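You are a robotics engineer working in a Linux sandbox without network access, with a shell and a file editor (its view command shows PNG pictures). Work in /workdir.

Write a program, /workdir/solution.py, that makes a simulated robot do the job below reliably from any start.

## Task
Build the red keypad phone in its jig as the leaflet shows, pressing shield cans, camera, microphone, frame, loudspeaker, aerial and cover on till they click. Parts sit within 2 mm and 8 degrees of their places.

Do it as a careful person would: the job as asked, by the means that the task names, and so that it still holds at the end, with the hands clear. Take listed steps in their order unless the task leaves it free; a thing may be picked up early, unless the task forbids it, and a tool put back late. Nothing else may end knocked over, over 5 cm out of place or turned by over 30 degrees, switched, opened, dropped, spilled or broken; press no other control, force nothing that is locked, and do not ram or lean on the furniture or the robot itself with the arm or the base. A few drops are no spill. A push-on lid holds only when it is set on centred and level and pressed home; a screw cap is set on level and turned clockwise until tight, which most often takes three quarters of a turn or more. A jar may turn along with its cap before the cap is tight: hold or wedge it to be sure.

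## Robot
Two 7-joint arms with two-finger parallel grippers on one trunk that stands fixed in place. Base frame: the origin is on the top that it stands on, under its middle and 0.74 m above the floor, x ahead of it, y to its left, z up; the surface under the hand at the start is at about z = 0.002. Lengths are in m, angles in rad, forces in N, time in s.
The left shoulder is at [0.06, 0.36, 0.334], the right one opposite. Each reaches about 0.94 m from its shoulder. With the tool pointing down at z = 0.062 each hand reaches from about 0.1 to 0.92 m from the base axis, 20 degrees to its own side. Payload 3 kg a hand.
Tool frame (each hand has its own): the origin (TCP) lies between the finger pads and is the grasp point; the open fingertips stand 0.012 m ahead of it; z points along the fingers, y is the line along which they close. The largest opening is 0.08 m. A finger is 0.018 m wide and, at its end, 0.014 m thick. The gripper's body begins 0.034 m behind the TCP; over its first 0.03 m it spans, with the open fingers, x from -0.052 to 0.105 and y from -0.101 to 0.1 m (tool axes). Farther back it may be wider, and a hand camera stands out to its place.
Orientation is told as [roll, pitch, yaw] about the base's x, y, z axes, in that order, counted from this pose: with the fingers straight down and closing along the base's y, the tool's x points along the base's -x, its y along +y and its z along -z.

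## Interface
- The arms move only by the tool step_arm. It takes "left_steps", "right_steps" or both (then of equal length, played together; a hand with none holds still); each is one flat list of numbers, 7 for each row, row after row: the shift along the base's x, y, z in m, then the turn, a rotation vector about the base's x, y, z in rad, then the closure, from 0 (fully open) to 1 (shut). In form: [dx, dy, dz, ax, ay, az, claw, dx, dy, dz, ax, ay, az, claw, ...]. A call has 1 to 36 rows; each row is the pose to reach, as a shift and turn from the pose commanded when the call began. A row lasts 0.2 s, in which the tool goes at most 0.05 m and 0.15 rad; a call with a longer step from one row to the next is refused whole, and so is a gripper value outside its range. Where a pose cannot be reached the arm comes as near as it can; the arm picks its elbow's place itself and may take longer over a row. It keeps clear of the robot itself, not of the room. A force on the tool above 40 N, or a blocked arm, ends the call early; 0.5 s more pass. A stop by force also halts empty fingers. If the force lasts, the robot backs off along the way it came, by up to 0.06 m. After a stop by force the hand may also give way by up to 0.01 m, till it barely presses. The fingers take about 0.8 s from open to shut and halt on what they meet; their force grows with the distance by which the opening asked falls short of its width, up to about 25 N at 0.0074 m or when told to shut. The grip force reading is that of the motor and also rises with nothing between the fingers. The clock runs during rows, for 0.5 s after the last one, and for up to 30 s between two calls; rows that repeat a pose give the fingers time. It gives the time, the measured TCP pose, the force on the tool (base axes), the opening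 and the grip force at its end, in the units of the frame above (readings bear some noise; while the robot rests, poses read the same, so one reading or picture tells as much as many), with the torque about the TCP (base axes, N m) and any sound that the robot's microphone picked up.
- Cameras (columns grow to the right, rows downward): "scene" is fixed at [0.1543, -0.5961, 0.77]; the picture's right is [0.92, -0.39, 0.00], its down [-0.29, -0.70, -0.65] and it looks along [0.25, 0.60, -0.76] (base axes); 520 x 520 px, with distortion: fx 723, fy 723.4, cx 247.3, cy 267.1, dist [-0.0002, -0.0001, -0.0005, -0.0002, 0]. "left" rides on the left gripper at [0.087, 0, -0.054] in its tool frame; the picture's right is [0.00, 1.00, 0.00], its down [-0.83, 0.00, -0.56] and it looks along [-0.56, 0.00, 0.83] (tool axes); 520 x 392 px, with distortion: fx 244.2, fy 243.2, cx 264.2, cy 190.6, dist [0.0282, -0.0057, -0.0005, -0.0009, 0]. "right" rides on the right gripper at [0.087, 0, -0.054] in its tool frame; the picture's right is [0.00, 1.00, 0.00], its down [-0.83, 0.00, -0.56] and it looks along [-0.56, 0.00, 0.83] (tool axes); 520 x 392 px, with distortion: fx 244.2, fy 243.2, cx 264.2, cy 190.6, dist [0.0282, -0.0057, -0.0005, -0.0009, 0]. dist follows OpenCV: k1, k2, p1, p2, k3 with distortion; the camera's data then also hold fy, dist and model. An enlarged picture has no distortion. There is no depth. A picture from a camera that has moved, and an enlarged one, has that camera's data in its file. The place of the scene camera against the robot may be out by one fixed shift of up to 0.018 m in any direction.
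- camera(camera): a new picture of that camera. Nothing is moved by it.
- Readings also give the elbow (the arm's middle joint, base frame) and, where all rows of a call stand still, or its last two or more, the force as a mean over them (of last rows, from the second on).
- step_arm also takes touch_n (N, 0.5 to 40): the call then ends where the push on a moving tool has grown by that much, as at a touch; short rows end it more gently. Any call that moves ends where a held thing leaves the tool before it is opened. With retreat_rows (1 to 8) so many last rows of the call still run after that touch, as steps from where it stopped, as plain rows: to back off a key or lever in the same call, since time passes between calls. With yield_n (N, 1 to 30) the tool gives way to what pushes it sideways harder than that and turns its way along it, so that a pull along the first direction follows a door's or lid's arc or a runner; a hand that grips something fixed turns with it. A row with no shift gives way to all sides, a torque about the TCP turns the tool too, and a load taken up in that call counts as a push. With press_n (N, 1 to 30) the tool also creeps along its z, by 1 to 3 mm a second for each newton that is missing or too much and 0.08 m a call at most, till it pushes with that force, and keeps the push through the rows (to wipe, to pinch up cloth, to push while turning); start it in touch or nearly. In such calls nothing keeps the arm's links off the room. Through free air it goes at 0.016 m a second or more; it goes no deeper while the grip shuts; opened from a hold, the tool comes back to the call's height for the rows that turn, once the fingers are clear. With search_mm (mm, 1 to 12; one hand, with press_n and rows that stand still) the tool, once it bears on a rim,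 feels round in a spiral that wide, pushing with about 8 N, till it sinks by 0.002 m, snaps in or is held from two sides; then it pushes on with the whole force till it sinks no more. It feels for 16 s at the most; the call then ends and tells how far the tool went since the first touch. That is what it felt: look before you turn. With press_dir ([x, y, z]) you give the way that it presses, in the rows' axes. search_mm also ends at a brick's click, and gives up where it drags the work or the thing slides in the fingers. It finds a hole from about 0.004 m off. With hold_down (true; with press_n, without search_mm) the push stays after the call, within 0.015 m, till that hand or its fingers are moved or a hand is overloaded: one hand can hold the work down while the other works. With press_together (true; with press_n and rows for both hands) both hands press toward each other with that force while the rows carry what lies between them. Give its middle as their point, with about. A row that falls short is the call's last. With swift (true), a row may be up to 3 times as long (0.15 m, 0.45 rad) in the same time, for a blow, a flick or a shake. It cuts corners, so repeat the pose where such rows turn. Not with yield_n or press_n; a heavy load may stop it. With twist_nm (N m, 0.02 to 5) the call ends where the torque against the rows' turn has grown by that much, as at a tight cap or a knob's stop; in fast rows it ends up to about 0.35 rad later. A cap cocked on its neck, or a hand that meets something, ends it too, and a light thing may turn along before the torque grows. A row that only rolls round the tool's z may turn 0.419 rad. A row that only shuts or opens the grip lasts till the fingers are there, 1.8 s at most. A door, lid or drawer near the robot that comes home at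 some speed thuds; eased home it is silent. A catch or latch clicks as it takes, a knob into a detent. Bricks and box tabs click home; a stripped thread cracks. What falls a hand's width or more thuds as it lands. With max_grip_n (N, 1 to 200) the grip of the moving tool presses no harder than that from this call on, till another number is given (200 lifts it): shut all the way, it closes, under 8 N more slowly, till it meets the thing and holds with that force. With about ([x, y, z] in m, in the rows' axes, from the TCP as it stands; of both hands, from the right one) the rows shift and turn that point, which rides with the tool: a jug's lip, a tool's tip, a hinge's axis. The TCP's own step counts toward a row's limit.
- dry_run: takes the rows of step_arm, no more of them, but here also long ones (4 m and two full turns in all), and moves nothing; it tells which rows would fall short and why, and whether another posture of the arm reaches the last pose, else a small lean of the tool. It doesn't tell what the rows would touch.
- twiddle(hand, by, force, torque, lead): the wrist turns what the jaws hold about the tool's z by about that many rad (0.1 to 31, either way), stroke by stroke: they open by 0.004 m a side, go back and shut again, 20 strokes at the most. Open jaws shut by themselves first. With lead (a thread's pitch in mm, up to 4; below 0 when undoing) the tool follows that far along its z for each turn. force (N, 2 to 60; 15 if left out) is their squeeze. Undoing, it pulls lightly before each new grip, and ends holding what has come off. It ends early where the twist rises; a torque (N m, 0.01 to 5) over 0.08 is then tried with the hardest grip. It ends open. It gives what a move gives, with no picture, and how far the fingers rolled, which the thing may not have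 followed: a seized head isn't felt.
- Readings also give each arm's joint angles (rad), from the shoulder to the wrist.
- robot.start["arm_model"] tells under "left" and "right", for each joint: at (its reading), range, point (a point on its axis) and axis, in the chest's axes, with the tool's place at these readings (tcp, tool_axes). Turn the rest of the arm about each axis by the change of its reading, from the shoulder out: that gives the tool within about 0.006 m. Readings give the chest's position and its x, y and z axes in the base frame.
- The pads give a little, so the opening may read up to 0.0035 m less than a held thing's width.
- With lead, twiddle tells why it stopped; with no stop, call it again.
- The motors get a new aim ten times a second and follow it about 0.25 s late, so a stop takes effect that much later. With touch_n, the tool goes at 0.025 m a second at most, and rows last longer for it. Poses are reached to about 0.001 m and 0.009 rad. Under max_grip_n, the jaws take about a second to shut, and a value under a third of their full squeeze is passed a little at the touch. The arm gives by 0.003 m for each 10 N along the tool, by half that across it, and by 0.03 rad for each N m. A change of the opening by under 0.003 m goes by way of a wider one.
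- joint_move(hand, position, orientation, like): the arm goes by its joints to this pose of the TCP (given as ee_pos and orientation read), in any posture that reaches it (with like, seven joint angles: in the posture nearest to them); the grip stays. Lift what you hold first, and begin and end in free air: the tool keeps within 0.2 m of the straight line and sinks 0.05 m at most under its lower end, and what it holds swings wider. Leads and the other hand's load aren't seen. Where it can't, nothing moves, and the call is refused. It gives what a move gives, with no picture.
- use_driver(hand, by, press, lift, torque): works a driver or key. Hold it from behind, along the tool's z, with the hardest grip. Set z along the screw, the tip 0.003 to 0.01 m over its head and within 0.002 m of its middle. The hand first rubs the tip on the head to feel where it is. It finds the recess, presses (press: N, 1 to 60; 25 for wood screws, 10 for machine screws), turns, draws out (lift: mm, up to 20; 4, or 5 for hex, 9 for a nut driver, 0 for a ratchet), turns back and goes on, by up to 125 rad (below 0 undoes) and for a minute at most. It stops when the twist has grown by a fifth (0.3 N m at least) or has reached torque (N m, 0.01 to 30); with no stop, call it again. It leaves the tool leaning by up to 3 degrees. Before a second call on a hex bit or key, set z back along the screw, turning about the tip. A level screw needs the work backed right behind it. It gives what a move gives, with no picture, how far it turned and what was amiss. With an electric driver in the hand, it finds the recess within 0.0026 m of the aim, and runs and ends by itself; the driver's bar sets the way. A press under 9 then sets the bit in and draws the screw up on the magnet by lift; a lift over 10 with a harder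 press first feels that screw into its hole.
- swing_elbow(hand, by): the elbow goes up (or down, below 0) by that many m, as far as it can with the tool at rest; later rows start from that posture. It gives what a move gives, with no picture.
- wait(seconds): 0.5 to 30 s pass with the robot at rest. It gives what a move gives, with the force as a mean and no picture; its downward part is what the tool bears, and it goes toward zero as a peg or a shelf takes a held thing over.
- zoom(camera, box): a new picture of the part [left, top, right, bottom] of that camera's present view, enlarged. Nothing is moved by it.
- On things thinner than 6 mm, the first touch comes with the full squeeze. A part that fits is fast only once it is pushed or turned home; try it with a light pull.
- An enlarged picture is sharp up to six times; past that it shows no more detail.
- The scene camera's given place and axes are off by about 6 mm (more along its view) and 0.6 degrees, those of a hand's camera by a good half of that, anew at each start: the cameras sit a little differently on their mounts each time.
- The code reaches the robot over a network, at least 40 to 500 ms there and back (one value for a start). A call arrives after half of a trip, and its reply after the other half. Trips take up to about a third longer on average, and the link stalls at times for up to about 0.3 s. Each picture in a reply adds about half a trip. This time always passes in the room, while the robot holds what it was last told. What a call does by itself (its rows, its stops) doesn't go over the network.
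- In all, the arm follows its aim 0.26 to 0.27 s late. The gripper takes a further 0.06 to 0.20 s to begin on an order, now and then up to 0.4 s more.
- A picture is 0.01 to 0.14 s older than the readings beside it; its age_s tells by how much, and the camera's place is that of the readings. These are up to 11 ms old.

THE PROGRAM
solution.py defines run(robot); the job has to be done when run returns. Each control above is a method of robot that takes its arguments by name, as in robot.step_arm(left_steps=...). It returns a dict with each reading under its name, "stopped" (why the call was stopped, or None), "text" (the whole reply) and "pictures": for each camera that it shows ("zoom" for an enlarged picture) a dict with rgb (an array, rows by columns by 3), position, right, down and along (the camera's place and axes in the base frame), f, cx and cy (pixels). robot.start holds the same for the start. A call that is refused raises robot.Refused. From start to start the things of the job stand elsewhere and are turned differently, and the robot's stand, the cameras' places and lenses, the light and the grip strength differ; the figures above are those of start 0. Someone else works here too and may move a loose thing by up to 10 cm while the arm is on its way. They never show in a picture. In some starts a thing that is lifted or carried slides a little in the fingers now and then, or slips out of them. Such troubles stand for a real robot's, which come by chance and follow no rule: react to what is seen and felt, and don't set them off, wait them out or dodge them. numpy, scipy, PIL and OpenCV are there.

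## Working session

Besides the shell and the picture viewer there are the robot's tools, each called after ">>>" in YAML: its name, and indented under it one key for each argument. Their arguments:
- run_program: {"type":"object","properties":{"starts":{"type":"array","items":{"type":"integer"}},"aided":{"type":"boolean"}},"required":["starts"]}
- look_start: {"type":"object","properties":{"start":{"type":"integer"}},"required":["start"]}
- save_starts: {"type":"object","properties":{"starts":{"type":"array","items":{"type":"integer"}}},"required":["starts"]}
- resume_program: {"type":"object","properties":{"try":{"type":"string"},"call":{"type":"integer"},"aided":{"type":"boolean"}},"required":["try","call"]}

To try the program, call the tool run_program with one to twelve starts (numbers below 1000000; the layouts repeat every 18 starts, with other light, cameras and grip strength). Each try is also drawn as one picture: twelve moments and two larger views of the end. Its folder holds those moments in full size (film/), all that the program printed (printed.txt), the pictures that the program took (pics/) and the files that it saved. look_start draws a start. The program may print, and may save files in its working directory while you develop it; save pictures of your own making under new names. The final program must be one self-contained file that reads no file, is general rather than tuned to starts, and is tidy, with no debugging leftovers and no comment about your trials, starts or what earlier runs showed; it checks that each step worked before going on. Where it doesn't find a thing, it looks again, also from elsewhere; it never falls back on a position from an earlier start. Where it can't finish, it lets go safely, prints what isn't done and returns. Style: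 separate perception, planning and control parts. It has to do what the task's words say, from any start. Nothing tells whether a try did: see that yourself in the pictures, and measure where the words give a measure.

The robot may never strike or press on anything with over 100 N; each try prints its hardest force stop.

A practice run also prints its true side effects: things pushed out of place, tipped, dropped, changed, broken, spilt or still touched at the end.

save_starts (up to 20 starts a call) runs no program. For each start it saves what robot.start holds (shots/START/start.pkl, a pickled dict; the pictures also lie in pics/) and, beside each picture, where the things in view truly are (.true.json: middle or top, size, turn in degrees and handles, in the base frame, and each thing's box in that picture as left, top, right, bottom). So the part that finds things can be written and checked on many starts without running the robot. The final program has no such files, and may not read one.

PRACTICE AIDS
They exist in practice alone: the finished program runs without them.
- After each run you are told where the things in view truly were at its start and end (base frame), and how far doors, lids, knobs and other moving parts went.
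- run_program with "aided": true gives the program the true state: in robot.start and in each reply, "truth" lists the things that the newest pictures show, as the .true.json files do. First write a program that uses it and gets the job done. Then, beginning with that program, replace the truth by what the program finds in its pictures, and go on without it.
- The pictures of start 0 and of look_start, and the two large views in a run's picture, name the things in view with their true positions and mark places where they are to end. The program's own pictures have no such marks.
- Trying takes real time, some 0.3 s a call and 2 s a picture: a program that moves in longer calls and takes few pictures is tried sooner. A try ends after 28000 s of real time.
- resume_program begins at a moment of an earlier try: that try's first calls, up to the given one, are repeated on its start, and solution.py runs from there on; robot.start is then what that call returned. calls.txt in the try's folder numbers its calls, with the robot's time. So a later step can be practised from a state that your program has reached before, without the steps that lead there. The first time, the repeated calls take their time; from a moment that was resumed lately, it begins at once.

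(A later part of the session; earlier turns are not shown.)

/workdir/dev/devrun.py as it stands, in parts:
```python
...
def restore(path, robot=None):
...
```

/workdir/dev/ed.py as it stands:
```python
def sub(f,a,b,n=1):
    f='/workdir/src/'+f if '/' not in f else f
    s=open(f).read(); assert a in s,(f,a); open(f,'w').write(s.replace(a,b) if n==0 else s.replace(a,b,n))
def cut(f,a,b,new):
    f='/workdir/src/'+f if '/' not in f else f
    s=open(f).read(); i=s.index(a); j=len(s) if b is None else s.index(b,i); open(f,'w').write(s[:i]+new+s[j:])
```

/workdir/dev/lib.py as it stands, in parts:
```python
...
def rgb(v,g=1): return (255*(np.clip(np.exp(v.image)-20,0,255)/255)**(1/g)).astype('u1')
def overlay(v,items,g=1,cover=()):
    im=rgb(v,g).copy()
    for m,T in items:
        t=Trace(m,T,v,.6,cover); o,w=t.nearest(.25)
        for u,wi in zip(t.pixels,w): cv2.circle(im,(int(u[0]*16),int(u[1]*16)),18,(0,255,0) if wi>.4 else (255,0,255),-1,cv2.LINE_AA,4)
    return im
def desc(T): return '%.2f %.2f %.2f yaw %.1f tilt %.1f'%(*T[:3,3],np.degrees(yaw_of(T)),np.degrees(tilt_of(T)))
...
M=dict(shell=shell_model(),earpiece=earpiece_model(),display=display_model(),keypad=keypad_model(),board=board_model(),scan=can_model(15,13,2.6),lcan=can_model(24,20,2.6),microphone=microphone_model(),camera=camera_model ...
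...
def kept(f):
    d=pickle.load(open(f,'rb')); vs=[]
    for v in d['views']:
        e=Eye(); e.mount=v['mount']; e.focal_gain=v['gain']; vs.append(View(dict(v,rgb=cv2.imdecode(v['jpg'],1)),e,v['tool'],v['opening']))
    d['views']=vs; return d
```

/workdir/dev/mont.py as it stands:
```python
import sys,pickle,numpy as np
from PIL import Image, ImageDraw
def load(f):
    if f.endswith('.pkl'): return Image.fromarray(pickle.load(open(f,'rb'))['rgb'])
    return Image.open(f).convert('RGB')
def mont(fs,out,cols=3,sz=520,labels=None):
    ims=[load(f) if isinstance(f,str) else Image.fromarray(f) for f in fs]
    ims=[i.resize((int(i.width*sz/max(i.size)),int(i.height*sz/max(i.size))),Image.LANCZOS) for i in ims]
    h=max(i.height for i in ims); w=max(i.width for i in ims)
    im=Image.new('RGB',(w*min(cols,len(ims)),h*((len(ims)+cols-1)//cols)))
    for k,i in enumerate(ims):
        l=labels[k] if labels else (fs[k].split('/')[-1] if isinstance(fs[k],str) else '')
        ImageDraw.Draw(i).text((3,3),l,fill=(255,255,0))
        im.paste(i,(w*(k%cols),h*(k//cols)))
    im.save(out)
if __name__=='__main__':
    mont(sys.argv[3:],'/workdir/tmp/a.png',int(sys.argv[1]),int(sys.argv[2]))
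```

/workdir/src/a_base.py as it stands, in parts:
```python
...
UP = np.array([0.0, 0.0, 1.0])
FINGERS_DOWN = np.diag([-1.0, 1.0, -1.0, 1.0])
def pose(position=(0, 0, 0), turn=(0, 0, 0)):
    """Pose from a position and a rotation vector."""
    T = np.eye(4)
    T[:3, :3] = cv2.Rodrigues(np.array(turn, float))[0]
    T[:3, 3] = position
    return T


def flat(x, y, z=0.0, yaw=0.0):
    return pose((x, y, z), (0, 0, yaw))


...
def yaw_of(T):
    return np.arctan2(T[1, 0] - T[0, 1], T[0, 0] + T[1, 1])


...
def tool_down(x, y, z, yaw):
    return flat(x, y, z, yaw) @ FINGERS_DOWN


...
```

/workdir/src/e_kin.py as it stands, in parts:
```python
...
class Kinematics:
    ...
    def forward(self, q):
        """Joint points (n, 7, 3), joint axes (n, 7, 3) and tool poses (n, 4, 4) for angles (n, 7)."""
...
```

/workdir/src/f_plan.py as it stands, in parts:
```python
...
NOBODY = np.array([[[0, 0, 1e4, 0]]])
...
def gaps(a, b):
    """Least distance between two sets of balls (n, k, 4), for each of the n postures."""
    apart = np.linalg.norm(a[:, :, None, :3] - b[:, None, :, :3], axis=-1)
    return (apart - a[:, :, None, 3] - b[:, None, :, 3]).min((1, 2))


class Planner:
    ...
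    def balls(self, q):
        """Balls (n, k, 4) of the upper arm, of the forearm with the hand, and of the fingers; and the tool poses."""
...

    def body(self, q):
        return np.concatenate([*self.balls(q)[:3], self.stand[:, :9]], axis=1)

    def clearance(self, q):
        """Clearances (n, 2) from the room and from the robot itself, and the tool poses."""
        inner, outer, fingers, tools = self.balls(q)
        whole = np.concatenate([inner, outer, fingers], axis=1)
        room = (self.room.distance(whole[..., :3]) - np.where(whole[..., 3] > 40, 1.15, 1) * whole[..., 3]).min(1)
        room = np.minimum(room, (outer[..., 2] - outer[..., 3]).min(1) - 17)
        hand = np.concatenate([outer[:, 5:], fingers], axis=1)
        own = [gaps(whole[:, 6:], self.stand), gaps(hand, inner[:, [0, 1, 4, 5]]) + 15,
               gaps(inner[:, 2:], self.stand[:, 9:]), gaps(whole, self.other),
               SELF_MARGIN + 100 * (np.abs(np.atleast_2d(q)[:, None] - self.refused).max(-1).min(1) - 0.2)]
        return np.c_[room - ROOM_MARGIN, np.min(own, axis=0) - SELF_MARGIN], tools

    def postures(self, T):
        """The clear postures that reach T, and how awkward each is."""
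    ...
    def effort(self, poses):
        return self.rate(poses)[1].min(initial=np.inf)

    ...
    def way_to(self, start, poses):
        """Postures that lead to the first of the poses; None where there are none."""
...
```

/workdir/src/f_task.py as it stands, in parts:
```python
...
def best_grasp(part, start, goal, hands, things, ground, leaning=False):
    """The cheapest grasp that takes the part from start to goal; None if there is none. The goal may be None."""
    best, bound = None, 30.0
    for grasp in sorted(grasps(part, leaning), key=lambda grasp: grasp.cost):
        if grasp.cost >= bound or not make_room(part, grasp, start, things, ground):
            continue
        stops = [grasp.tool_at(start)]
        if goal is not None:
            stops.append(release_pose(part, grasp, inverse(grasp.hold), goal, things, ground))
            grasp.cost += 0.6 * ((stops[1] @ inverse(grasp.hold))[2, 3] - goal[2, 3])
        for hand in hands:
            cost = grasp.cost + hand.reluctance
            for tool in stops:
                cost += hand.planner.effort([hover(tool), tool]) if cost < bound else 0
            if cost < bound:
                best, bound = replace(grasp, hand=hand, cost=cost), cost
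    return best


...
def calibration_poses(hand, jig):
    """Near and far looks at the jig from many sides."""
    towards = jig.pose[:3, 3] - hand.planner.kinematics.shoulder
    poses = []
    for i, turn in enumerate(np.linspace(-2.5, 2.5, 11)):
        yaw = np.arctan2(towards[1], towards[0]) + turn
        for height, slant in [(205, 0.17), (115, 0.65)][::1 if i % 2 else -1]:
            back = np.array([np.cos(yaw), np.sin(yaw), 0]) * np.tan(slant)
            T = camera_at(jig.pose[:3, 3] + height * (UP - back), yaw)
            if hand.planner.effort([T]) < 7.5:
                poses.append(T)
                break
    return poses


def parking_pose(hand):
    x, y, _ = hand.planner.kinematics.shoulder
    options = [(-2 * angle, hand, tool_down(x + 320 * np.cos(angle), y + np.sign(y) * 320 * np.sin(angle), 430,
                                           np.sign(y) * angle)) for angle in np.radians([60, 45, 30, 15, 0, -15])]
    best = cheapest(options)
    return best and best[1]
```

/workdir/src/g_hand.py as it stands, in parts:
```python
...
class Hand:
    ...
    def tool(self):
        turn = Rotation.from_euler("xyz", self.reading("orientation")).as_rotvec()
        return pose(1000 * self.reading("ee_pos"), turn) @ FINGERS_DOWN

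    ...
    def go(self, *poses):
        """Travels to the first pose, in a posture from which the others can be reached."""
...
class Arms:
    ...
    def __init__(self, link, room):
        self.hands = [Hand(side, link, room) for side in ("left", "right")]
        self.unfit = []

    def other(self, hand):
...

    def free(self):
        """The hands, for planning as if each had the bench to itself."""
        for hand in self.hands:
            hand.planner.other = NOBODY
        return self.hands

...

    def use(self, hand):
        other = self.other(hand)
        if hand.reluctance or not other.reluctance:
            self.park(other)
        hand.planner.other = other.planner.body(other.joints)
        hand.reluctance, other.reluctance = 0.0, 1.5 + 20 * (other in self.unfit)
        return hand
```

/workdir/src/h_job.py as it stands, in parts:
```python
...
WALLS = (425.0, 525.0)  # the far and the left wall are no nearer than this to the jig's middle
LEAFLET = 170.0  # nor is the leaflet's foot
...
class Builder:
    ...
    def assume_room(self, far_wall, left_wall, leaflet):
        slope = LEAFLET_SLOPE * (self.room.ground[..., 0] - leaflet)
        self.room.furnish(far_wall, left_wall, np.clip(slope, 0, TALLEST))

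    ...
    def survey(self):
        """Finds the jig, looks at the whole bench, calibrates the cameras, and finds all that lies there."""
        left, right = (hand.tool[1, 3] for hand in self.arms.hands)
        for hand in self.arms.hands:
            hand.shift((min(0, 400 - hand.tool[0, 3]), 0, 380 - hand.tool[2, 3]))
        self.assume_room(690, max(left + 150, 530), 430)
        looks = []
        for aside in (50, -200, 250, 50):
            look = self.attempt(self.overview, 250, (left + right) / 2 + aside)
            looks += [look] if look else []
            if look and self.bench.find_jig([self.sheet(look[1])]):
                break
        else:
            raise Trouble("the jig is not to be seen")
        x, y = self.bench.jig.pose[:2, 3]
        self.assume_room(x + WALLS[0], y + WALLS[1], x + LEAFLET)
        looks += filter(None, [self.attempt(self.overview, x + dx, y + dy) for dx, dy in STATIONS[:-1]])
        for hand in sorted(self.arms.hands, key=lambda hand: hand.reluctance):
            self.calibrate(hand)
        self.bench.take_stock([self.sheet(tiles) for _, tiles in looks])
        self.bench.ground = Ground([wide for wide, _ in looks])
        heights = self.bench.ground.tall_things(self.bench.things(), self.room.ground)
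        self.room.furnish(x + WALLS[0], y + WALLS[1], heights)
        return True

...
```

>>> resume_program:
  try: "036_start4"
  call: 84
  aided: true

```text
start 4: the program ran to its end; ended at 410 s after 116 calls; force stops 0; side effects: none; picture: runs/038_start4/film.png
truly, at the start (base frame, m): front shell middle [0.452, 0.708, 0.006], turned 133.0 degrees; earpiece middle [0.193, 0.27, 0.015], turned -75.0 degrees; earphone jack middle [0.183, 0.126, 0.016], turned -75.0 degrees; torch module middle [0.101, 0.248, 0.016], turned -75.0 degrees; sim card middle [0.133, 0.126, 0.013], turned -75.0 degrees; phone battery middle [0.443, 0.084, 0.006], turned -72.0 degrees; large shield can middle [0.144, 0.09, 0.006], turned -41.0 degrees; small shield can middle [0.217, 0.179, 0.012], turned -75.0 degrees; inner frame middle [0.38, 0.409, 0.005], turned 7.0 degrees; round loudspeaker middle [0.159, 0.217, 0.016], turned -75.0 degrees; aerial middle [0.117, 0.188, 0.015], turned -75.0 degrees; back cover middle [0.398, 0.231, 0.008], turned -8.0 degrees; leaflet middle [0.552, 0.355, 0.135], turned -90.0 degrees; eyecup middle [0.435, -0.08, 0.012], turned -90.0 degrees; pillar middle [0.345, -0.095, 0.086], turned -90.0 degrees; clamp knob middle [0.315, 0.0, 0.014], turned -90.0 degrees
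truly, at the end (base frame, m): front shell middle [0.452, 0.708, 0.006], turned 133.0 degrees; display middle [0.122, 0.556, 0.014], turned -105.0 degrees; earpiece middle [0.193, 0.27, 0.015], turned -75.0 degrees; circuit board middle [0.138, 0.636, 0.015], turned -99.0 degrees; earphone jack middle [0.183, 0.126, 0.016], turned -75.0 degrees; torch module middle [0.101, 0.248, 0.016], turned -75.0 degrees; sim card middle [0.133, 0.126, 0.013], turned -75.0 degrees; large shield can middle [0.144, 0.09, 0.006], turned -41.0 degrees; small shield can middle [0.217, 0.179, 0.012], turned -75.0 degrees; microphone middle [0.147, 0.262, 0.014], turned -75.0 degrees; inner frame middle [0.38, 0.409, 0.005], turned 7.0 degrees; round loudspeaker middle [0.159, 0.217, 0.016], turned -75.0 degrees; aerial middle [0.117, 0.188, 0.015], turned -75.0 degrees; back cover middle [0.398, 0.231, 0.008], turned -8.0 degrees; small parts mat middle [0.165, 0.194, 0.008], turned -75.0 degrees; leaflet middle [0.552, 0.355, 0.135], turned -90.0 degrees
t 0.0
True gap 76 path 32 260.09 297.87 123.85 yaw 118.6 tilt 0.0
True gap 62 path 50 268.52 281.79 72.87 yaw 35.7 tilt 0.0
True gap 44 path 32 305.85 396.05 167.59 yaw -9.2 tilt 0.0
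True gap 53 path 45 277.40 380.33 162.62 yaw -68.1 tilt 0.0
True gap 95 path 53 309.74 370.69 86.81 yaw -30.2 tilt 0.0
left [-1.27 -0.75 -0.03  2.37 -0.02  1.53  0.02]
False gap 43 path 43 272.55 340.82 107.56 yaw 139.5 tilt 0.0
True gap 41 path 41 243.22 261.33 131.71 yaw 156.4 tilt 0.0
True gap 94 path 40 306.73 262.74 85.09 yaw 106.5 tilt 0.0
False gap 58 path 36 289.87 389.99 76.10 yaw 132.3 tilt 0.0
True gap 38 path 38 243.55 260.14 97.76 yaw 170.0 tilt 0.0
True gap 39 path 30 176.01 207.90 64.94 yaw 134.2 tilt 0.0
True gap 76 path 31 295.53 281.25 92.73 yaw -3.7 tilt 0.0
True gap 38 path 36 198.57 216.50 155.83 yaw 134.2 tilt 0.0
True gap 89 path 37 306.15 273.20 97.43 yaw -82.9 tilt 0.0
True gap 64 path 59 245.73 224.15 119.77 yaw 64.3 tilt 0.0
True gap 87 path 63 268.93 215.76 128.38 yaw 100.9 tilt 0.0
True gap 90 path 87 309.54 252.12 148.12 yaw 69.4 tilt 0.0
True gap 85 path 85 306.26 288.22 109.52 yaw 150.2 tilt 0.0
False gap 87 path 69 328.30 374.10 102.55 yaw 131.2 tilt 0.0
True gap 82 path 82 306.62 301.73 89.07 yaw 162.1 tilt 0.0
True gap 42 path 41 237.46 246.36 106.71 yaw 91.4 tilt 0.0
True gap 91 path 41 301.02 223.98 164.05 yaw 78.7 tilt 0.0
True gap 74 path 74 255.47 217.01 162.69 yaw 158.1 tilt 0.0
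True gap 77 path 75 252.65 211.76 152.28 yaw 97.9 tilt 0.0
True gap 96 path 78 288.33 228.69 134.05 yaw 73.1 tilt 0.0
True gap 63 path 63 240.52 207.52 79.91 yaw -32.1 tilt 0.0
True gap 69 path 63 232.48 203.52 108.22 yaw -101.0 tilt 0.0
True gap 103 path 68 316.16 267.32 64.28 yaw 105.5 tilt 0.0
False gap 70 path 70 298.19 341.16 121.58 yaw 80.0 tilt 0.0
False gap 41 path 41 251.73 271.45 146.51 yaw -98.9 tilt 0.0
True gap 50 path 50 232.82 228.63 110.25 yaw 168.2 tilt 0.0
False gap 42 path 31 271.17 326.85 168.91 yaw 139.1 tilt 0.0
True gap 61 path 43 276.78 276.61 149.18 yaw -75.3 tilt 0.0
True gap 97 path 63 310.75 263.72 86.21 yaw 68.3 tilt 0.0
False gap 32 path 32 259.62 324.28 83.61 yaw -23.3 tilt 0.0
True gap 79 path 79 297.85 278.83 143.32 yaw -101.2 tilt 0.0
True gap 82 path 66 260.48 213.42 126.51 yaw -42.5 tilt 0.0
True gap 88 path 75 300.68 263.07 112.00 yaw 50.5 tilt 0.0
False gap 33 path 33 231.77 249.20 72.58 yaw 47.4 tilt 0.0
False gap 69 path 69 291.62 308.02 134.21 yaw 154.9 tilt 0.0
False gap 46 path 46 275.76 338.27 169.94 yaw 57.6 tilt 0.0
```

```bash
cd /workdir && cat > tmp/t.py <<'E'
import sys; sys.path.insert(0,'/workdir/dev')
exec(open('/workdir/dev/lib.py').read())
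class R: start=pickle.load(open('/workdir/shots/4/start.pkl','rb'))
b=Builder(R); o,h=b.arms.hands; P=h.planner
DATA=pickle.load(open('runs/038_start4/moves.pkl','rb'))
rows=[]
for i,(ok,q0,g,q1,qo) in enumerate(DATA):
    A=P.body(g)[0][:-9]; B=o.planner.body(qo)[0]
    d=np.linalg.norm(A[:,None,:3]-B[None,:,:3],axis=-1)-A[:,None,3]-B[None,:,3]
    ia,ib=np.unravel_index(d.argmin(),d.shape)
    # groups of other: shoulder caps 0,1 ; elbow 2,3; upper 4,5 ; stand
    dd=np.linalg.norm(A[:,:3]-o.planner.kinematics.shoulder,axis=1)-A[:,3]
    rows.append((i//36,ok,d.min(),ia,ib,dd.min(),np.abs(q1-g).max() if ok else 0,g))
for grp in range(3):
    print('--')
    for r in sorted([r for r in rows if r[0]==grp],key=lambda r:r[2]): print(r[1],'gap %.0f own %d other %d  toShoulder %.0f dq %.2f'%r[2:7],r[7] if not r[1] else '')
E
python tmp/t.py
```

```text
--
False gap 32 own 24 other 0  toShoulder 149 dq 0.00 [ 1.05  0.76  0.29  1.56 -0.26  0.86  0.73]
False gap 47 own 24 other 0  toShoulder 169 dq 0.00 [ 1.05  0.64  0.24  1.78 -0.21  0.74 -1.31]
True gap 48 own 24 other 0  toShoulder 169 dq 0.01 
False gap 50 own 23 other 0  toShoulder 159 dq 0.00 [ 1.02  0.62  0.28  1.69 -0.22  0.86  0.37]
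False gap 50 own 6 other 0  toShoulder 167 dq 0.00 [ 0.9   1.27  0.96  0.79 -0.92  1.38 -0.89]
False gap 51 own 6 other 0  toShoulder 168 dq 0.00 [ 0.81  1.1   0.79  1.15 -0.76  1.18 -0.99]
False gap 51 own 16 other 37  toShoulder 175 dq 0.00 [ 0.91  0.95  0.46  1.42 -0.48  0.89 -3.04]
False gap 53 own 6 other 0  toShoulder 161 dq 0.00 [ 0.9   1.08  0.71  1.   -0.65  1.26 -2.88]
True gap 56 own 24 other 0  toShoulder 175 dq 0.01 
False gap 58 own 15 other 0  toShoulder 163 dq 0.00 [ 0.92  0.67  0.4   1.61 -0.31  0.92  0.26]
True gap 59 own 24 other 0  toShoulder 179 dq 0.06 
False gap 62 own 24 other 0  toShoulder 182 dq 0.00 [ 0.98  0.72  0.31  1.67 -0.28  0.8   0.89]
True gap 64 own 23 other 0  toShoulder 177 dq 0.01 
True gap 66 own 24 other 0  toShoulder 183 dq 0.01 
True gap 68 own 24 other 0  toShoulder 188 dq 0.01 
True gap 68 own 24 other 0  toShoulder 190 dq 0.02 
False gap 68 own 6 other 0  toShoulder 186 dq 0.00 [ 0.9   0.91  0.5   1.32 -0.46  1.02 -2.98]
False gap 76 own 6 other 0  toShoulder 185 dq 0.00 [ 0.91  1.17  0.74  0.85 -0.7   1.31  1.1 ]
True gap 77 own 24 other 0  toShoulder 196 dq 0.02 
False gap 78 own 6 other 0  toShoulder 198 dq 0.00 [ 0.92  1.01  0.49  1.14 -0.47  1.1   1.99]
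True gap 81 own 20 other 37  toShoulder 204 dq 0.01 
True gap 83 own 15 other 0  toShoulder 192 dq 0.01 
True gap 85 own 24 other 0  toShoulder 207 dq 0.01 
False gap 86 own 6 other 0  toShoulder 191 dq 0.00 [ 0.9   0.85  0.45  1.34 -0.39  1.04  0.26]
True gap 86 own 24 other 0  toShoulder 207 dq 0.02 
True gap 87 own 24 other 0  toShoulder 205 dq 0.01 
False gap 90 own 6 other 0  toShoulder 211 dq 0.00 [ 0.95  1.02  0.42  1.11 -0.4   1.09  1.99]
False gap 91 own 24 other 0  toShoulder 208 dq 0.00 [ 0.91  0.82  0.38  1.47 -0.35  0.92 -0.37]
True gap 95 own 20 other 37  toShoulder 217 dq 0.03 
True gap 95 own 24 other 0  toShoulder 216 dq 0.03 
True gap 96 own 24 other 0  toShoulder 217 dq 0.01 
True gap 96 own 18 other 37  toShoulder 220 dq 0.03 
True gap 98 own 6 other 0  toShoulder 205 dq 0.02 
True gap 100 own 24 other 0  toShoulder 221 dq 0.00 
True gap 100 own 23 other 0  toShoulder 222 dq 0.03 
True gap 103 own 24 other 0  toShoulder 213 dq 0.04 
--
False gap 36 own 6 other 0  toShoulder 101 dq 0.00 [ 1.03  0.71  0.41  1.58 -0.33  0.92 -1.1 ]
True gap 43 own 18 other 37  toShoulder 155 dq 0.06 
True gap 44 own 9 other 26  toShoulder 174 dq 0.06 
True gap 48 own 18 other 37  toShoulder 144 dq 0.05 
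True gap 50 own 24 other 26  toShoulder 202 dq 0.01 
False gap 51 own 24 other 0  toShoulder 118 dq 0.00 [ 0.96  0.8   0.45  1.58 -0.43  0.86 -0.84]
True gap 53 own 9 other 26  toShoulder 152 dq 0.03 
True gap 56 own 23 other 0  toShoulder 154 dq 0.01 
True gap 58 own 20 other 35  toShoulder 143 dq 0.02 
True gap 61 own 9 other 26  toShoulder 167 dq 0.02 
True gap 61 own 20 other 35  toShoulder 172 dq 0.02 
True gap 62 own 19 other 37  toShoulder 174 dq 0.01 
True gap 63 own 19 other 37  toShoulder 165 dq 0.05 
True gap 65 own 20 other 34  toShoulder 166 dq 0.01 
True gap 66 own 23 other 0  toShoulder 165 dq 0.03 
True gap 70 own 24 other 26  toShoulder 174 dq 0.03 
True gap 70 own 24 other 28  toShoulder 174 dq 0.02 
True gap 71 own 17 other 37  toShoulder 184 dq 0.01 
True gap 71 own 24 other 26  toShoulder 186 dq 0.04 
True gap 75 own 19 other 35  toShoulder 162 dq 0.01 
True gap 75 own 19 other 37  toShoulder 199 dq 0.02 
True gap 76 own 17 other 35  toShoulder 161 dq 0.01 
True gap 78 own 19 other 35  toShoulder 188 dq 0.02 
True gap 83 own 24 other 26  toShoulder 220 dq 0.04 
True gap 87 own 24 other 26  toShoulder 198 dq 0.01 
True gap 90 own 24 other 0  toShoulder 176 dq 0.02 
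True gap 90 own 20 other 37  toShoulder 187 dq 0.01 
True gap 91 own 23 other 0  toShoulder 167 dq 0.01 
True gap 91 own 24 other 28  toShoulder 203 dq 0.01 
True gap 92 own 20 other 37  toShoulder 203 dq 0.00 
True gap 93 own 24 other 0  toShoulder 189 dq 0.01 
True gap 95 own 20 other 37  toShoulder 220 dq 0.02 
True gap 95 own 20 other 37  toShoulder 195 dq 0.05 
True gap 101 own 16 other 37  toShoulder 220 dq 0.02 
True gap 102 own 24 other 26  toShoulder 185 dq 0.01 
True gap 103 own 24 other 26  toShoulder 185 dq 0.00 
--
False gap 32 own 24 other 0  toShoulder 153 dq 0.00 [ 1.    0.86  0.35  1.49 -0.35  0.86  1.88]
False gap 33 own 19 other 37  toShoulder 156 dq 0.00 [ 1.13  0.63  0.17  1.88 -0.17  0.64  0.58]
True gap 38 own 23 other 0  toShoulder 150 dq 0.04 
True gap 38 own 24 other 0  toShoulder 159 dq 0.03 
True gap 38 own 24 other 0  toShoulder 144 dq 0.02 
True gap 41 own 24 other 0  toShoulder 161 dq 0.04 
False gap 41 own 23 other 0  toShoulder 155 dq 0.00 [ 1.1   0.57  0.19  1.77 -0.14  0.81 -3.19]
True gap 42 own 24 other 0  toShoulder 161 dq 0.01 
False gap 42 own 23 other 0  toShoulder 163 dq 0.00 [ 0.98  0.74  0.38  1.46 -0.3   1.   -0.99]
False gap 43 own 24 other 0  toShoulder 163 dq 0.00 [ 0.94  0.9   0.45  1.38 -0.43  0.96 -0.94]
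False gap 46 own 23 other 0  toShoulder 152 dq 0.00 [ 1.    0.78  0.37  1.39 -0.3   1.03  0.42]
True gap 50 own 24 other 0  toShoulder 167 dq 0.04 
False gap 58 own 6 other 0  toShoulder 178 dq 0.00 [ 0.92  1.26  0.73  0.92 -0.75  1.18 -0.79]
True gap 61 own 23 other 0  toShoulder 182 dq 0.02 
True gap 63 own 20 other 37  toShoulder 187 dq 0.03 
True gap 64 own 24 other 0  toShoulder 181 dq 0.01 
True gap 69 own 24 other 0  toShoulder 183 dq 0.05 
False gap 69 own 23 other 0  toShoulder 190 dq 0.00 [ 0.88  0.77  0.45  1.53 -0.38  0.93 -1.26]
False gap 70 own 6 other 0  toShoulder 190 dq 0.00 [ 0.92  0.9   0.45  1.33 -0.42  1.    0.05]
True gap 74 own 23 other 0  toShoulder 192 dq 0.05 
True gap 76 own 24 other 0  toShoulder 198 dq 0.01 
True gap 77 own 23 other 0  toShoulder 194 dq 0.04 
True gap 79 own 11 other 0  toShoulder 187 dq 0.06 
True gap 82 own 24 other 0  toShoulder 203 dq 0.01 
True gap 82 own 20 other 35  toShoulder 195 dq 0.01 
True gap 85 own 24 other 0  toShoulder 206 dq 0.03 
False gap 87 own 6 other 0  toShoulder 209 dq 0.00 [ 0.88  1.17  0.65  0.98 -0.65  1.17 -0.84]
True gap 87 own 24 other 0  toShoulder 205 dq 0.01 
True gap 88 own 24 other 0  toShoulder 210 dq 0.01 
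True gap 89 own 24 other 0  toShoulder 211 dq 0.05 
True gap 90 own 15 other 0  toShoulder 201 dq 0.02 
True gap 91 own 15 other 0  toShoulder 202 dq 0.06 
True gap 94 own 24 other 0  toShoulder 215 dq 0.01 
True gap 96 own 23 other 0  toShoulder 204 dq 0.02 
True gap 97 own 24 other 0  toShoulder 219 dq 0.00 
True gap 103 own 24 other 0  toShoulder 224 dq 0.01 
```

```bash
cd /workdir && cat > tmp/t.py <<'E'
import sys; sys.path.insert(0,'/workdir/dev')
exec(open('/workdir/dev/lib.py').read())
class R: start=pickle.load(open('/workdir/shots/4/start.pkl','rb'))
b=Builder(R); o,h=b.arms.hands; P=h.planner
DATA=pickle.load(open('runs/038_start4/moves.pkl','rb'))
ok=np.array([d[0] for d in DATA]); s=np.linspace(0,1,15)[:,None]
A=[np.concatenate(P.balls(d[1]+s*(d[2]-d[1]))[:3],axis=1) for d in DATA]
base=np.array([gaps(a,o.planner.body(d[4])).min() for a,d in zip(A,DATA)])
res=[]
for side in (60,80,100,120,140):
  for dz in (-40,0,40,80):
    g=[]
    for a,d in zip(A,DATA):
        pts,ax,_=o.planner.kinematics.forward(d[4]); c=pts[0,1]-side*ax[0,1]+[0,0,dz]
        g.append(gaps(a,np.r_[c,0][None,None]).min())
    g=np.array(g); thr=g[~ok&(base>35)].max()
    res.append((np.sum(ok&(g<=thr)),side,dz,thr))
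for r in sorted(res)[:8]: print(r)
print(ok.sum(),(~ok).sum())
E
python tmp/t.py; cat dev/reach.py
```

```text
(np.int64(43), 80, 40, np.float64(127.71483512466415))
(np.int64(44), 80, 80, np.float64(138.07643093793666))
(np.int64(46), 100, 0, np.float64(108.02930627712504))
(np.int64(47), 80, 0, np.float64(126.58028072965644))
(np.int64(48), 100, -40, np.float64(107.81723563469689))
(np.int64(49), 60, 40, np.float64(146.544059963255))
(np.int64(50), 100, 40, np.float64(118.85542760250044))
(np.int64(50), 120, -40, np.float64(103.7683527492664))
81 27
import sys; sys.path.insert(0,'/workdir/dev')
from lib import *
import os
from types import SimpleNamespace as NS
def world(k):
    s=survey(k); P,big,small=pickle.load(open(f'tmp/things{k}.pkl','rb')); 
    g=Ground([V[4] for V in s['V']]); room=Room(); J=s['J']
    if k==11: big,small=flat(*P['display'][:2,3],2,yaw_of(P['display'])+D(4)),flat(*apply(P['speaker'],(25,0,0))[:2],2,yaw_of(P['speaker']))
    f=f'tmp/room5_{k}.pkl'
    if not os.path.exists(f): pickle.dump(g.tall_things([(M[n],T) for n,T in P.items()]+[(tray_model(236),big),(tray_model(186),small),(jig_model(),J)],room.ground),open(f,'wb'))
    room.furnish(J[0,3]+425,J[1,3]+525,pickle.load(open(f,'rb')))
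    jig,trays,parts=phone_kit(); jig.pose=flat(*J[:3,3],wrap(yaw_of(J)+np.pi/2,np.pi)-np.pi/2); trays[0].pose,trays[1].pose=big,small
    hands=[NS(side=x,reluctance=0,planner=Planner(Kinematics(s['start']['arm_model'][x],flat(0,0,334)),room,np.array([0,0,334.]))) for x in('left','right')]
    for p in parts:
        p.pose=P[SHORT[p.name]]
        if p.tray and p.name!='small shield can': p.pose[2,3]=13.1
    return s,g,room,jig,trays,parts,hands
if __name__=='__main__':
  for k in map(int,sys.argv[1:]):
    s,g,room,jig,trays,parts,hands=world(k); line=''; t=time.time()
    for p in parts:
        things=[(x.model,x.pose) for x in [jig,*trays,*parts] if x is not p]
        b=best_grasp(p,p.pose,p.place,hands,things,g)
        if b: line+=' %s:%s%.0f'%(SHORT[p.name][:3],b.hand.side[0],b.cost)+('' if b.grip is p.grips[0] else '*')+("'" if b.turn and p.tray else '')+('~%.0f'%np.degrees(tilt_of(b.skew)) if b.opening>80 else '')
        else:
            b=best_grasp(p,p.pose,None,hands,things,g,True); line+=' %s:%s'%(SHORT[p.name][:3].upper(),'(%s%.0f lean%.0f)'%(b.hand.side[0],b.cost,np.degrees(tilt_of(b.hold@FINGERS_DOWN))) if b else 'NONE')
        p.pose=p.place
    print('%2d'%k,line,'%.0fs'%(time.time()-t),flush=True)
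```

```bash
cd /workdir && cat > tmp/e.py <<'E'
import sys; sys.path.insert(0,'/workdir/dev')
from ed import *
cut('f_plan.py',"    def body(self, q):","    def clearance(",'''    def body(self, q):
        """The balls that the other arm keeps clear of; it gives the shoulder's housings a wide berth."""
        points, axes, _ = self.kinematics.forward(q)
        housings = [[(*points[0, 1] + side * axes[0, 1] + 30 * UP, 88) for side in (-80, 80)]]
        return np.concatenate([*self.balls(q)[:3], self.stand[:, :9], housings], axis=1) + [0, 0, 0, 10]

''')
cut('f_task.py',"def parking_pose(hand):",None,'''def parking(hand, work):
    """A pose and a posture to wait in, which leave the other arm room over the place of work."""
    planner, options = hand.planner, []
    x, y, _ = planner.kinematics.shoulder
    column = np.array([[(*work, z, 60) for z in (100, 200, 300)]])
    for angle, height in itertools.product(np.radians([60, 45, 30, 15, 0, -15]), (430, 600)):
        T = tool_down(x + 320 * np.cos(angle), y + np.sign(y) * 320 * np.sin(angle), height, np.sign(y) * angle)
        q, cost = planner.postures(T)
        if len(q):
            room = min(gaps(column, planner.body(q[cost.argmin()]))[0], 120)
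            options.append((cost.min() - 2 * angle + height / 500 - room / 10, T, q[cost.argmin()]))
    return min(options, key=lambda option: option[0])[1:]


''')
cut('g_hand.py',"    def free(self):","    def use(self",'''    def choose_parking(self, work):
        for hand in self.hands:
            hand.planner.other = NOBODY
            self.parking[hand] = parking(hand, work)

    def free(self):
        """The hands, for planning as if each had the other one parked."""
        for hand in self.hands:
            other = self.other(hand)
            hand.planner.other = other.planner.body(self.parking[other][1])
        return self.hands

    def park(self, hand):
        other, T = self.other(hand), self.parking[hand][0]
        hand.planner.other = other.planner.body(other.joints)
        if np.linalg.norm(T[:3, 3] - hand.tool[:3, 3]) > 20:
            hand.go(T)

''')
sub('g_hand.py',"        self.unfit = []\n","        self.unfit, self.parking = [], {}\n")
sub('g_hand.py','''        if hand.reluctance or not other.reluctance:
            self.park(other)
''','''        self.park(other)
''')
sub('h_job.py',"        self.assume_room(690, max(left + 150, 530), 430)\n","        self.assume_room(690, max(left + 150, 530), 430)\n        self.arms.choose_parking((300, (left + right) / 2))\n")
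sub('h_job.py',"        self.assume_room(x + WALLS[0], y + WALLS[1], x + LEAFLET)\n","        self.assume_room(x + WALLS[0], y + WALLS[1], x + LEAFLET)\n        self.arms.choose_parking((x, y))\n")
sub('/workdir/dev/devrun.py',"    return b\n_run","    b.arms.choose_parking(b.bench.jig.pose[:2, 3])\n    return b\n_run")
E
python tmp/e.py; cat > dev/off.py <<'E'
# offline: restore a checkpoint
exec(open('/workdir/dev/lib.py').read())
exec(open('/workdir/dev/devrun.py').read())
def state(k,which=-1):
    fs=sorted(glob.glob(f'/workdir/runs/03[46]_start{k}/state_*.pk'))+sorted(glob.glob(f'/workdir/runs/039_start{k}/state_*.pk'))
    return restore(fs[which]) if fs else None
E
cat > tmp/t.py <<'E'
exec(open('/workdir/dev/off.py').read())
for k,(x,y) in ((4,(265.,370.)),(7,(315.,420.)),(12,(315,320)),(2,(315,120)),(0,(315,20))):
  class R: start=pickle.load(open(f'/workdir/shots/{k}/start.pkl','rb'))
  b=Builder(R)
  b.assume_room(x + WALLS[0], y + WALLS[1], x + LEAFLET); b.bench.jig.pose=flat(x,y,2,-np.pi/2); b.arms.choose_parking((x,y))
  for h in b.arms.free():
    P=h.planner; pk,q=b.arms.parking[h]; print(desc(pk@FINGERS_DOWN),q)
    out=[]
    for T in calibration_poses(h,b.bench.jig)+[pk]:
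        t=time.time(); w=P.way_to(q,[T]); out.append('%s/%.1f/%.0f'%(w and len(w),P.effort([T]),np.degrees(yaw_of(T@FINGERS_DOWN))))
        if w: q=w[-1]
    print(k,h.side,*out)
E
python tmp/t.py
```

```text
380.06 360.12 430.00 yaw 0.0 tilt 0.0 [ 0.   -0.77 -0.    2.5  -0.    1.41  0.  ]
4 left 2/1.4/-140 1/3.9/-112 2/4.8/-83 2/5.0/-55 1/3.0/-26 2/3.0/31 1/5.0/60 1/4.8/89 2/3.9/117 1/1.4/146 2/0.0/0
220.34 -637.00 430.00 yaw -60.0 tilt 0.0 [-1.05 -0.77  0.    2.5   0.    1.41 -0.  ]
4 right 3/1.9/46 2/2.8/132 1/1.2/160 1/1.1/-171 1/1.2/-142 3/0.0/-60
368.85 442.75 600.00 yaw 15.0 tilt 0.0 [-0.26 -0.64 -0.    1.97 -0.    1.81  0.  ]
7 left 2/1.5/-130 1/5.2/-101 1/1.5/-73 2/5.0/-44 1/1.5/-15 1/2.7/13 1/1.5/42 1/4.9/71 1/1.5/99 1/5.2/128 1/1.5/156 2/0.0/15
220.04 -637.20 430.00 yaw -60.0 tilt 0.0 [-1.05 -0.77  0.    2.5  -0.    1.41  0.  ]
7 right 2/2.3/-71 2/7.1/-43 2/3.7/-145 3/0.0/-60
380.16 360.12 600.00 yaw 0.0 tilt 0.0 [ 0.   -0.64 -0.    1.97 -0.    1.81 -0.  ]
12 left 2/1.5/-152 1/5.1/-124 1/1.5/-95 2/5.3/-66 1/1.5/-38 1/3.1/-9 1/1.5/20 1/5.4/48 1/1.5/77 1/5.1/106 1/1.5/134 2/0.0/0
220.44 -637.00 430.00 yaw -60.0 tilt 0.0 [-1.05 -0.77 -0.    2.5  -0.    1.41 -0.  ]
12 right 2/1.5/-74 1/2.5/-45 1/0.8/-16 1/0.6/12 1/0.9/41 1/0.8/69 1/0.8/98 1/1.1/127 1/0.8/155 1/1.6/-176 1/0.8/-147 3/0.0/-60
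336.98 520.02 430.00 yaw 30.0 tilt 0.0 [-0.52 -0.77  0.    2.5   0.    1.41  0.  ]
2 left 1/0.4/174 1/1.5/-158 1/0.4/-129 1/0.0/-101 1/0.4/-72 1/0.0/-43 1/0.4/-15 1/0.0/14 1/0.4/43 1/1.5/71 1/0.8/100 1/0.3/30
220.14 -637.10 430.00 yaw -60.0 tilt 0.0 [-1.05 -0.77 -0.    2.5  -0.    1.41 -0.  ]
2 right 2/1.1/-81 1/0.3/-53 1/0.0/-24 1/0.1/5 1/0.1/33 1/0.0/62 1/0.1/91 1/0.1/119 1/0.0/148 1/0.1/177 1/0.0/-155 3/0.0/-60
380.10 360.00 430.00 yaw 0.0 tilt 0.0 [-0.   -0.77 -0.    2.5   0.    1.41  0.  ]
0 left 1/0.0/164 1/0.2/-168 1/0.0/-139 1/0.1/-110 1/0.0/-82 1/0.0/-53 1/0.1/-24 1/0.0/4 1/0.0/33 1/0.2/61 1/0.9/90 2/0.0/0
220.10 -637.13 430.00 yaw -60.0 tilt 0.0 [-1.05 -0.77 -0.    2.5  -0.    1.41 -0.  ]
0 right 2/1.0/-87 1/0.2/-58 1/0.0/-30 1/0.1/-1 1/0.1/27 1/0.0/56 1/0.1/85 1/0.1/113 1/0.0/142 1/0.0/171 1/0.0/-161 2/0.0/-60
```

```bash
cd /workdir && cat > tmp/e.py <<'E'
import sys; sys.path.insert(0,'/workdir/dev')
from ed import *
sub('f_task.py','''            room = min(gaps(column, planner.body(q[cost.argmin()]))[0], 120)
            options.append((cost.min() - 2 * angle + height / 500 - room / 10, T, q[cost.argmin()]))
''','''            crowding = np.maximum(120 - gaps(planner.body(q[cost.argmin()])[0][:, None], column), 0).sum()
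            options.append((cost.min() - 2 * angle + height / 500 + crowding / 30, T, q[cost.argmin()]))
''')
sub('f_task.py',"for height, slant in [(205, 0.17), (115, 0.65)][::1 if i % 2 else -1]:","for height, slant in [(205, 0.17), (115, 0.65)][::1 if i % 2 else -1] + [(150, 0.85)]:")
E
python tmp/e.py; python tmp/t.py
```

```text
286.33 586.40 430.00 yaw 45.0 tilt 0.0 [-0.78 -0.77 -0.    2.5  -0.    1.41  0.  ]
4 left 2/1.4/-140 1/3.9/-112 2/4.8/-83 2/5.0/-55 1/3.0/-26 2/3.0/31 1/5.0/60 1/4.8/89 2/3.9/117 1/1.4/146 2/0.0/45
220.34 -637.00 430.00 yaw -60.0 tilt 0.0 [-1.05 -0.77  0.    2.5   0.    1.41 -0.  ]
4 right 2/3.0/-12 2/4.2/17 3/1.0/132 1/0.8/160 1/1.5/-171 3/0.0/-60
368.85 442.75 600.00 yaw 15.0 tilt 0.0 [-0.26 -0.64 -0.    1.97 -0.    1.81  0.  ]
7 left 2/1.5/-130 1/5.2/-101 1/1.5/-73 2/5.0/-44 1/1.5/-15 1/2.7/13 1/1.5/42 1/4.9/71 1/1.5/99 1/5.2/128 1/1.5/156 2/0.0/15
220.04 -637.20 430.00 yaw -60.0 tilt 0.0 [-1.05 -0.77  0.    2.5  -0.    1.41  0.  ]
7 right 2/2.3/-71 2/7.1/-43 1/4.5/43 2/1.4/72 1/0.7/101 1/0.6/129 1/3.7/-145 3/0.0/-60
380.16 360.12 600.00 yaw 0.0 tilt 0.0 [ 0.   -0.64 -0.    1.97 -0.    1.81 -0.  ]
12 left 2/1.5/-152 1/5.1/-124 1/1.5/-95 2/5.3/-66 1/1.5/-38 1/3.1/-9 1/1.5/20 1/5.4/48 1/1.5/77 1/5.1/106 1/1.5/134 2/0.0/0
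220.44 -637.00 430.00 yaw -60.0 tilt 0.0 [-1.05 -0.77 -0.    2.5  -0.    1.41 -0.  ]
12 right 2/1.5/-74 1/2.5/-45 1/0.8/-16 1/0.6/12 1/0.9/41 1/0.8/69 1/0.8/98 1/1.1/127 1/0.8/155 1/1.6/-176 1/0.8/-147 3/0.0/-60
336.98 520.02 430.00 yaw 30.0 tilt 0.0 [-0.52 -0.77  0.    2.5   0.    1.41  0.  ]
2 left 1/0.4/174 1/1.5/-158 1/0.4/-129 1/0.0/-101 1/0.4/-72 1/0.0/-43 1/0.4/-15 1/0.0/14 1/0.4/43 1/1.5/71 1/0.8/100 1/0.3/30
220.14 -637.10 430.00 yaw -60.0 tilt 0.0 [-1.05 -0.77 -0.    2.5  -0.    1.41 -0.  ]
2 right 2/1.1/-81 1/0.3/-53 1/0.0/-24 1/0.1/5 1/0.1/33 1/0.0/62 1/0.1/91 1/0.1/119 1/0.0/148 1/0.1/177 1/0.0/-155 3/0.0/-60
380.10 360.00 430.00 yaw 0.0 tilt 0.0 [-0.   -0.77 -0.    2.5   0.    1.41  0.  ]
0 left 1/0.0/164 1/0.2/-168 1/0.0/-139 1/0.1/-110 1/0.0/-82 1/0.0/-53 1/0.1/-24 1/0.0/4 1/0.0/33 1/0.2/61 1/0.9/90 2/0.0/0
220.10 -637.13 430.00 yaw -60.0 tilt 0.0 [-1.05 -0.77 -0.    2.5  -0.    1.41 -0.  ]
0 right 2/1.0/-87 1/0.2/-58 1/0.0/-30 1/0.1/-1 1/0.1/27 1/0.0/56 1/0.1/85 1/0.1/113 1/0.0/142 1/0.0/171 1/0.0/-161 2/0.0/-60
```

```bash
cd /workdir && ls runs/036_start10/*.pkl && cat > tmp/t2.py <<'E'
exec(open('/workdir/dev/lib.py').read())
d=kept(glob.glob('runs/036_start10/*found*')[0]); w=kept(glob.glob('runs/036_start10/*wide*')[0])
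ims=[rgb(v) for v in d['views']+w['views']]+[overlay(v,[(M['lcan'],d['result'])]) for v in d['views']]
d=kept(glob.glob('runs/036_start13/*found*')[0]); ims.append(overlay(d['views'][1],[(M['lcan'],d['result'])]))
Image.fromarray(np.vstack([np.hstack(ims[:3]),np.hstack(ims[3:])])).save('tmp/a.png')
E
python tmp/t2.py; grep -n "def can_model" -A14 src/b_models.py; sed -n 1,125p src/b_models.py
```

```text
runs/036_start10/001_calibration_right.pkl
runs/036_start10/002_calibration_left.pkl
runs/036_start10/003_found_large_shield_can.pkl
runs/036_start10/004_can_wide.pkl
193:def can_model(width, length, height):
194-    holes = [Patch(disc(sx * width / 4, sy * length / 4, 1.05), height, BLACK) for sx in (-1, 1) for sy in (-1, 1)]
195-    return Model([Patch(box(0, 0, width - 0.15, length - 0.15, 1.2), height - 0.2, STEEL, foot=0)] + holes, symmetry=2)
196-
197-
198-def microphone_model():
199-    return Model([Patch(box(0, 0, 7, 7, 0.9), 2.1, (58, 96, 144), foot=0), Patch(disc(0, 0, 4.35), 2.3, GOLD)],
200-                 symmetry=4)
201-
202-
203-def camera_model():
204-    return Model([Patch(box(0, 0, 8.4, 8.4, 0.4), 3.6, BLACK, foot=0), Patch(disc(0, 0, 6.4), 5.6, BLACK),
205-                  Patch(disc(0, 0, 3.2), 5.7, (40, 60, 95))], symmetry=4)
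206-
207-
# ======================================================================================
# Part models: flat patches stacked from the bottom up, as seen from above.
# A part's origin is the middle of its underside, and its +y points to the phone's top.
# ======================================================================================


def box(x, y, width, length, radius=0.0):
    """Counter-clockwise outline of a rectangle with rounded corners."""
    outline = []
    for quarter, (sx, sy) in enumerate([(1, 1), (-1, 1), (-1, -1), (1, -1)]):
        for angle in (quarter + np.linspace(0, 1, 7 if radius else 1)) * np.pi / 2:
            outline.append([x + sx * (width / 2 - radius) + radius * np.cos(angle),
                            y + sy * (length / 2 - radius) + radius * np.sin(angle)])
    return np.array(outline)


def disc(x, y, diameter):
    angles = np.linspace(0, 2 * np.pi, 32, endpoint=False)
    return np.c_[x + diameter / 2 * np.cos(angles), y + diameter / 2 * np.sin(angles)]


@dataclass
class Patch:
    outline: np.ndarray
    z: float
    colour: tuple = None  # None: an opening
    foot: float = None  # the patch tops a block that reaches down to here
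    lip: float = None  # height of a recess's edge


def pocket(outer, inner, top, floor, rim_colour, floor_colour):
    """A rim with a chamfered lead-in round a recess."""
    return [Patch(outer, top, rim_colour), Patch(inner, floor, floor_colour, lip=top - 1)]


def log_colour(rgb):
    return np.log(np.asarray(rgb, np.float32) + 20)


class Model:
    """The shape and look of a thing: a height map, sample points on its edges and on its faces."""

    CELL = 0.2

    def __init__(self, patches, symmetry=1):
        self.patches, self.symmetry = patches, symmetry
        corners = np.vstack([p.outline for p in patches])
        self.size = np.r_[np.ptp(corners, axis=0), max(p.z for p in patches)]
        self.radius = np.linalg.norm(corners, axis=1).max()
        self.corner = corners.min(0) - 2
        self.labels = np.full(np.ceil((self.size[1::-1] + 4) / self.CELL).astype(int), -1, np.int32)
        for i, patch in enumerate(patches):
            cells = np.round((patch.outline - self.corner) / self.CELL * 16).astype(np.int32)
            cv2.fillPoly(self.labels, [cells], i, shift=4)
        self.known = np.array([p.colour is not None for p in patches] + [False])
        self.heights = np.where(self.known, [p.z for p in patches] + [0], -np.inf)
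        self.colours = log_colour([p.colour or (0, 0, 0) for p in patches] + [(0, 0, 0)])
        self.points, self.normals, self.contrasts, self.owners = self._edge_samples()
        self.face_points, self.face_owners = self._face_samples()
        self.template = self._template()

    def label_at(self, xy):
        cells = np.round((xy[..., :2] - self.corner) / self.CELL).astype(int)
        cells = np.clip(cells, 0, np.array(self.labels.shape[::-1]) - 1)
        return self.labels[cells[..., 1], cells[..., 0]]

    def height_at(self, xy):
        return self.heights[self.label_at(xy)]

    def _edge_samples(self):
        samples = []
        for i, patch in enumerate(self.patches):
            ring = np.vstack([patch.outline, patch.outline[:1]])
            along = np.r_[0, np.cumsum(np.linalg.norm(np.diff(ring, axis=0), axis=1))]
            count = int(max(12, along[-1] / np.clip(self.radius / 14, 0.5, 2.5)))
            at = (np.arange(count) + 0.5) * along[-1] / count
            side = np.searchsorted(along, at) - 1
            tangent = unit(ring[side + 1] - ring[side])
            xy = ring[side] + tangent * (at - along[side])[:, None]
            normal = np.c_[tangent[:, 1], -tangent[:, 0]]
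            inner, outer = self.label_at(xy - 0.35 * normal), self.label_at(xy + 0.35 * normal)
            contrast = self.colours[i] - self.colours[outer]
            signed = self.known[i] & self.known[outer] & (np.linalg.norm(contrast, axis=1) > 0.4)
            contrast = unit(contrast) * signed[:, None]
            keep = (inner == i) & (outer < i)
            for z in [patch.lip or patch.z] + ([] if patch.foot is None else [patch.foot]):
                rows = np.c_[xy, np.full(count, z), normal, np.zeros(count), contrast, np.full(count, i)]
                samples.append(rows[keep])
        samples = np.vstack(samples)
        return samples[:, :3], samples[:, 3:6], samples[:, 6:9], samples[:, 9].astype(int)

    def _face_samples(self):
        step = self.radius / 22
        xy = np.mgrid[-self.radius:self.radius:step, -self.radius:self.radius:step].reshape(2, -1).T
        labels = self.label_at(xy)
        keep = self.known[labels]
        for shift in ((1, 0), (0, 1), (-1, 0), (0, -1)):
            keep &= self.label_at(xy + np.array(shift) * max(0.4, step / 3)) == labels
        return np.c_[xy, self.heights[labels]][keep], labels[keep]

    def _template(self):
        """A few edge points with their normals, and a few face points with their colours, for a coarse search."""
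        def spread(chosen, count):
            chosen = np.flatnonzero(chosen)
            return chosen[np.unique(np.linspace(0, len(chosen) - 1, count).astype(int))] if len(chosen) else chosen

        upper = np.array([self.patches[i].foot != z for i, z in zip(self.owners, self.points[:, 2])])
        broad = np.array([np.ptp(p.outline, axis=0).min() > self.radius / 20 + 0.45 for p in self.patches])
        marked = (self.contrasts.any(1) | ~self.known[self.owners]) & broad[self.owners]
        edges = np.r_[spread(upper & (self.owners == 0), 36), spread(upper & marked, 24)]
        shades, shade_of = np.unique(self.colours[self.face_owners], axis=0, return_inverse=True)
        shares = np.sqrt(np.bincount(shade_of.ravel()))
        faces = np.concatenate([spread(shade_of.ravel() == i, round(24 * share / shares.sum()))
                                for i, share in enumerate(shares)])
        return self.points[edges], self.normals[edges], self.face_points[faces], shades, shade_of.ravel()[faces]

    def turned_to(self, T, yaw):
        """Of the poses that look the same as T, the one nearest to the yaw."""
        turn = wrap(yaw - yaw_of(T))
        return T @ flat(0, 0, 0, turn - wrap(turn, 2 * np.pi / self.symmetry) if self.symmetry else turn)

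    def rim(self, T):
        """Points round the thing's lower and upper outline."""
        return apply(T, self.points[self.owners == 0])
```

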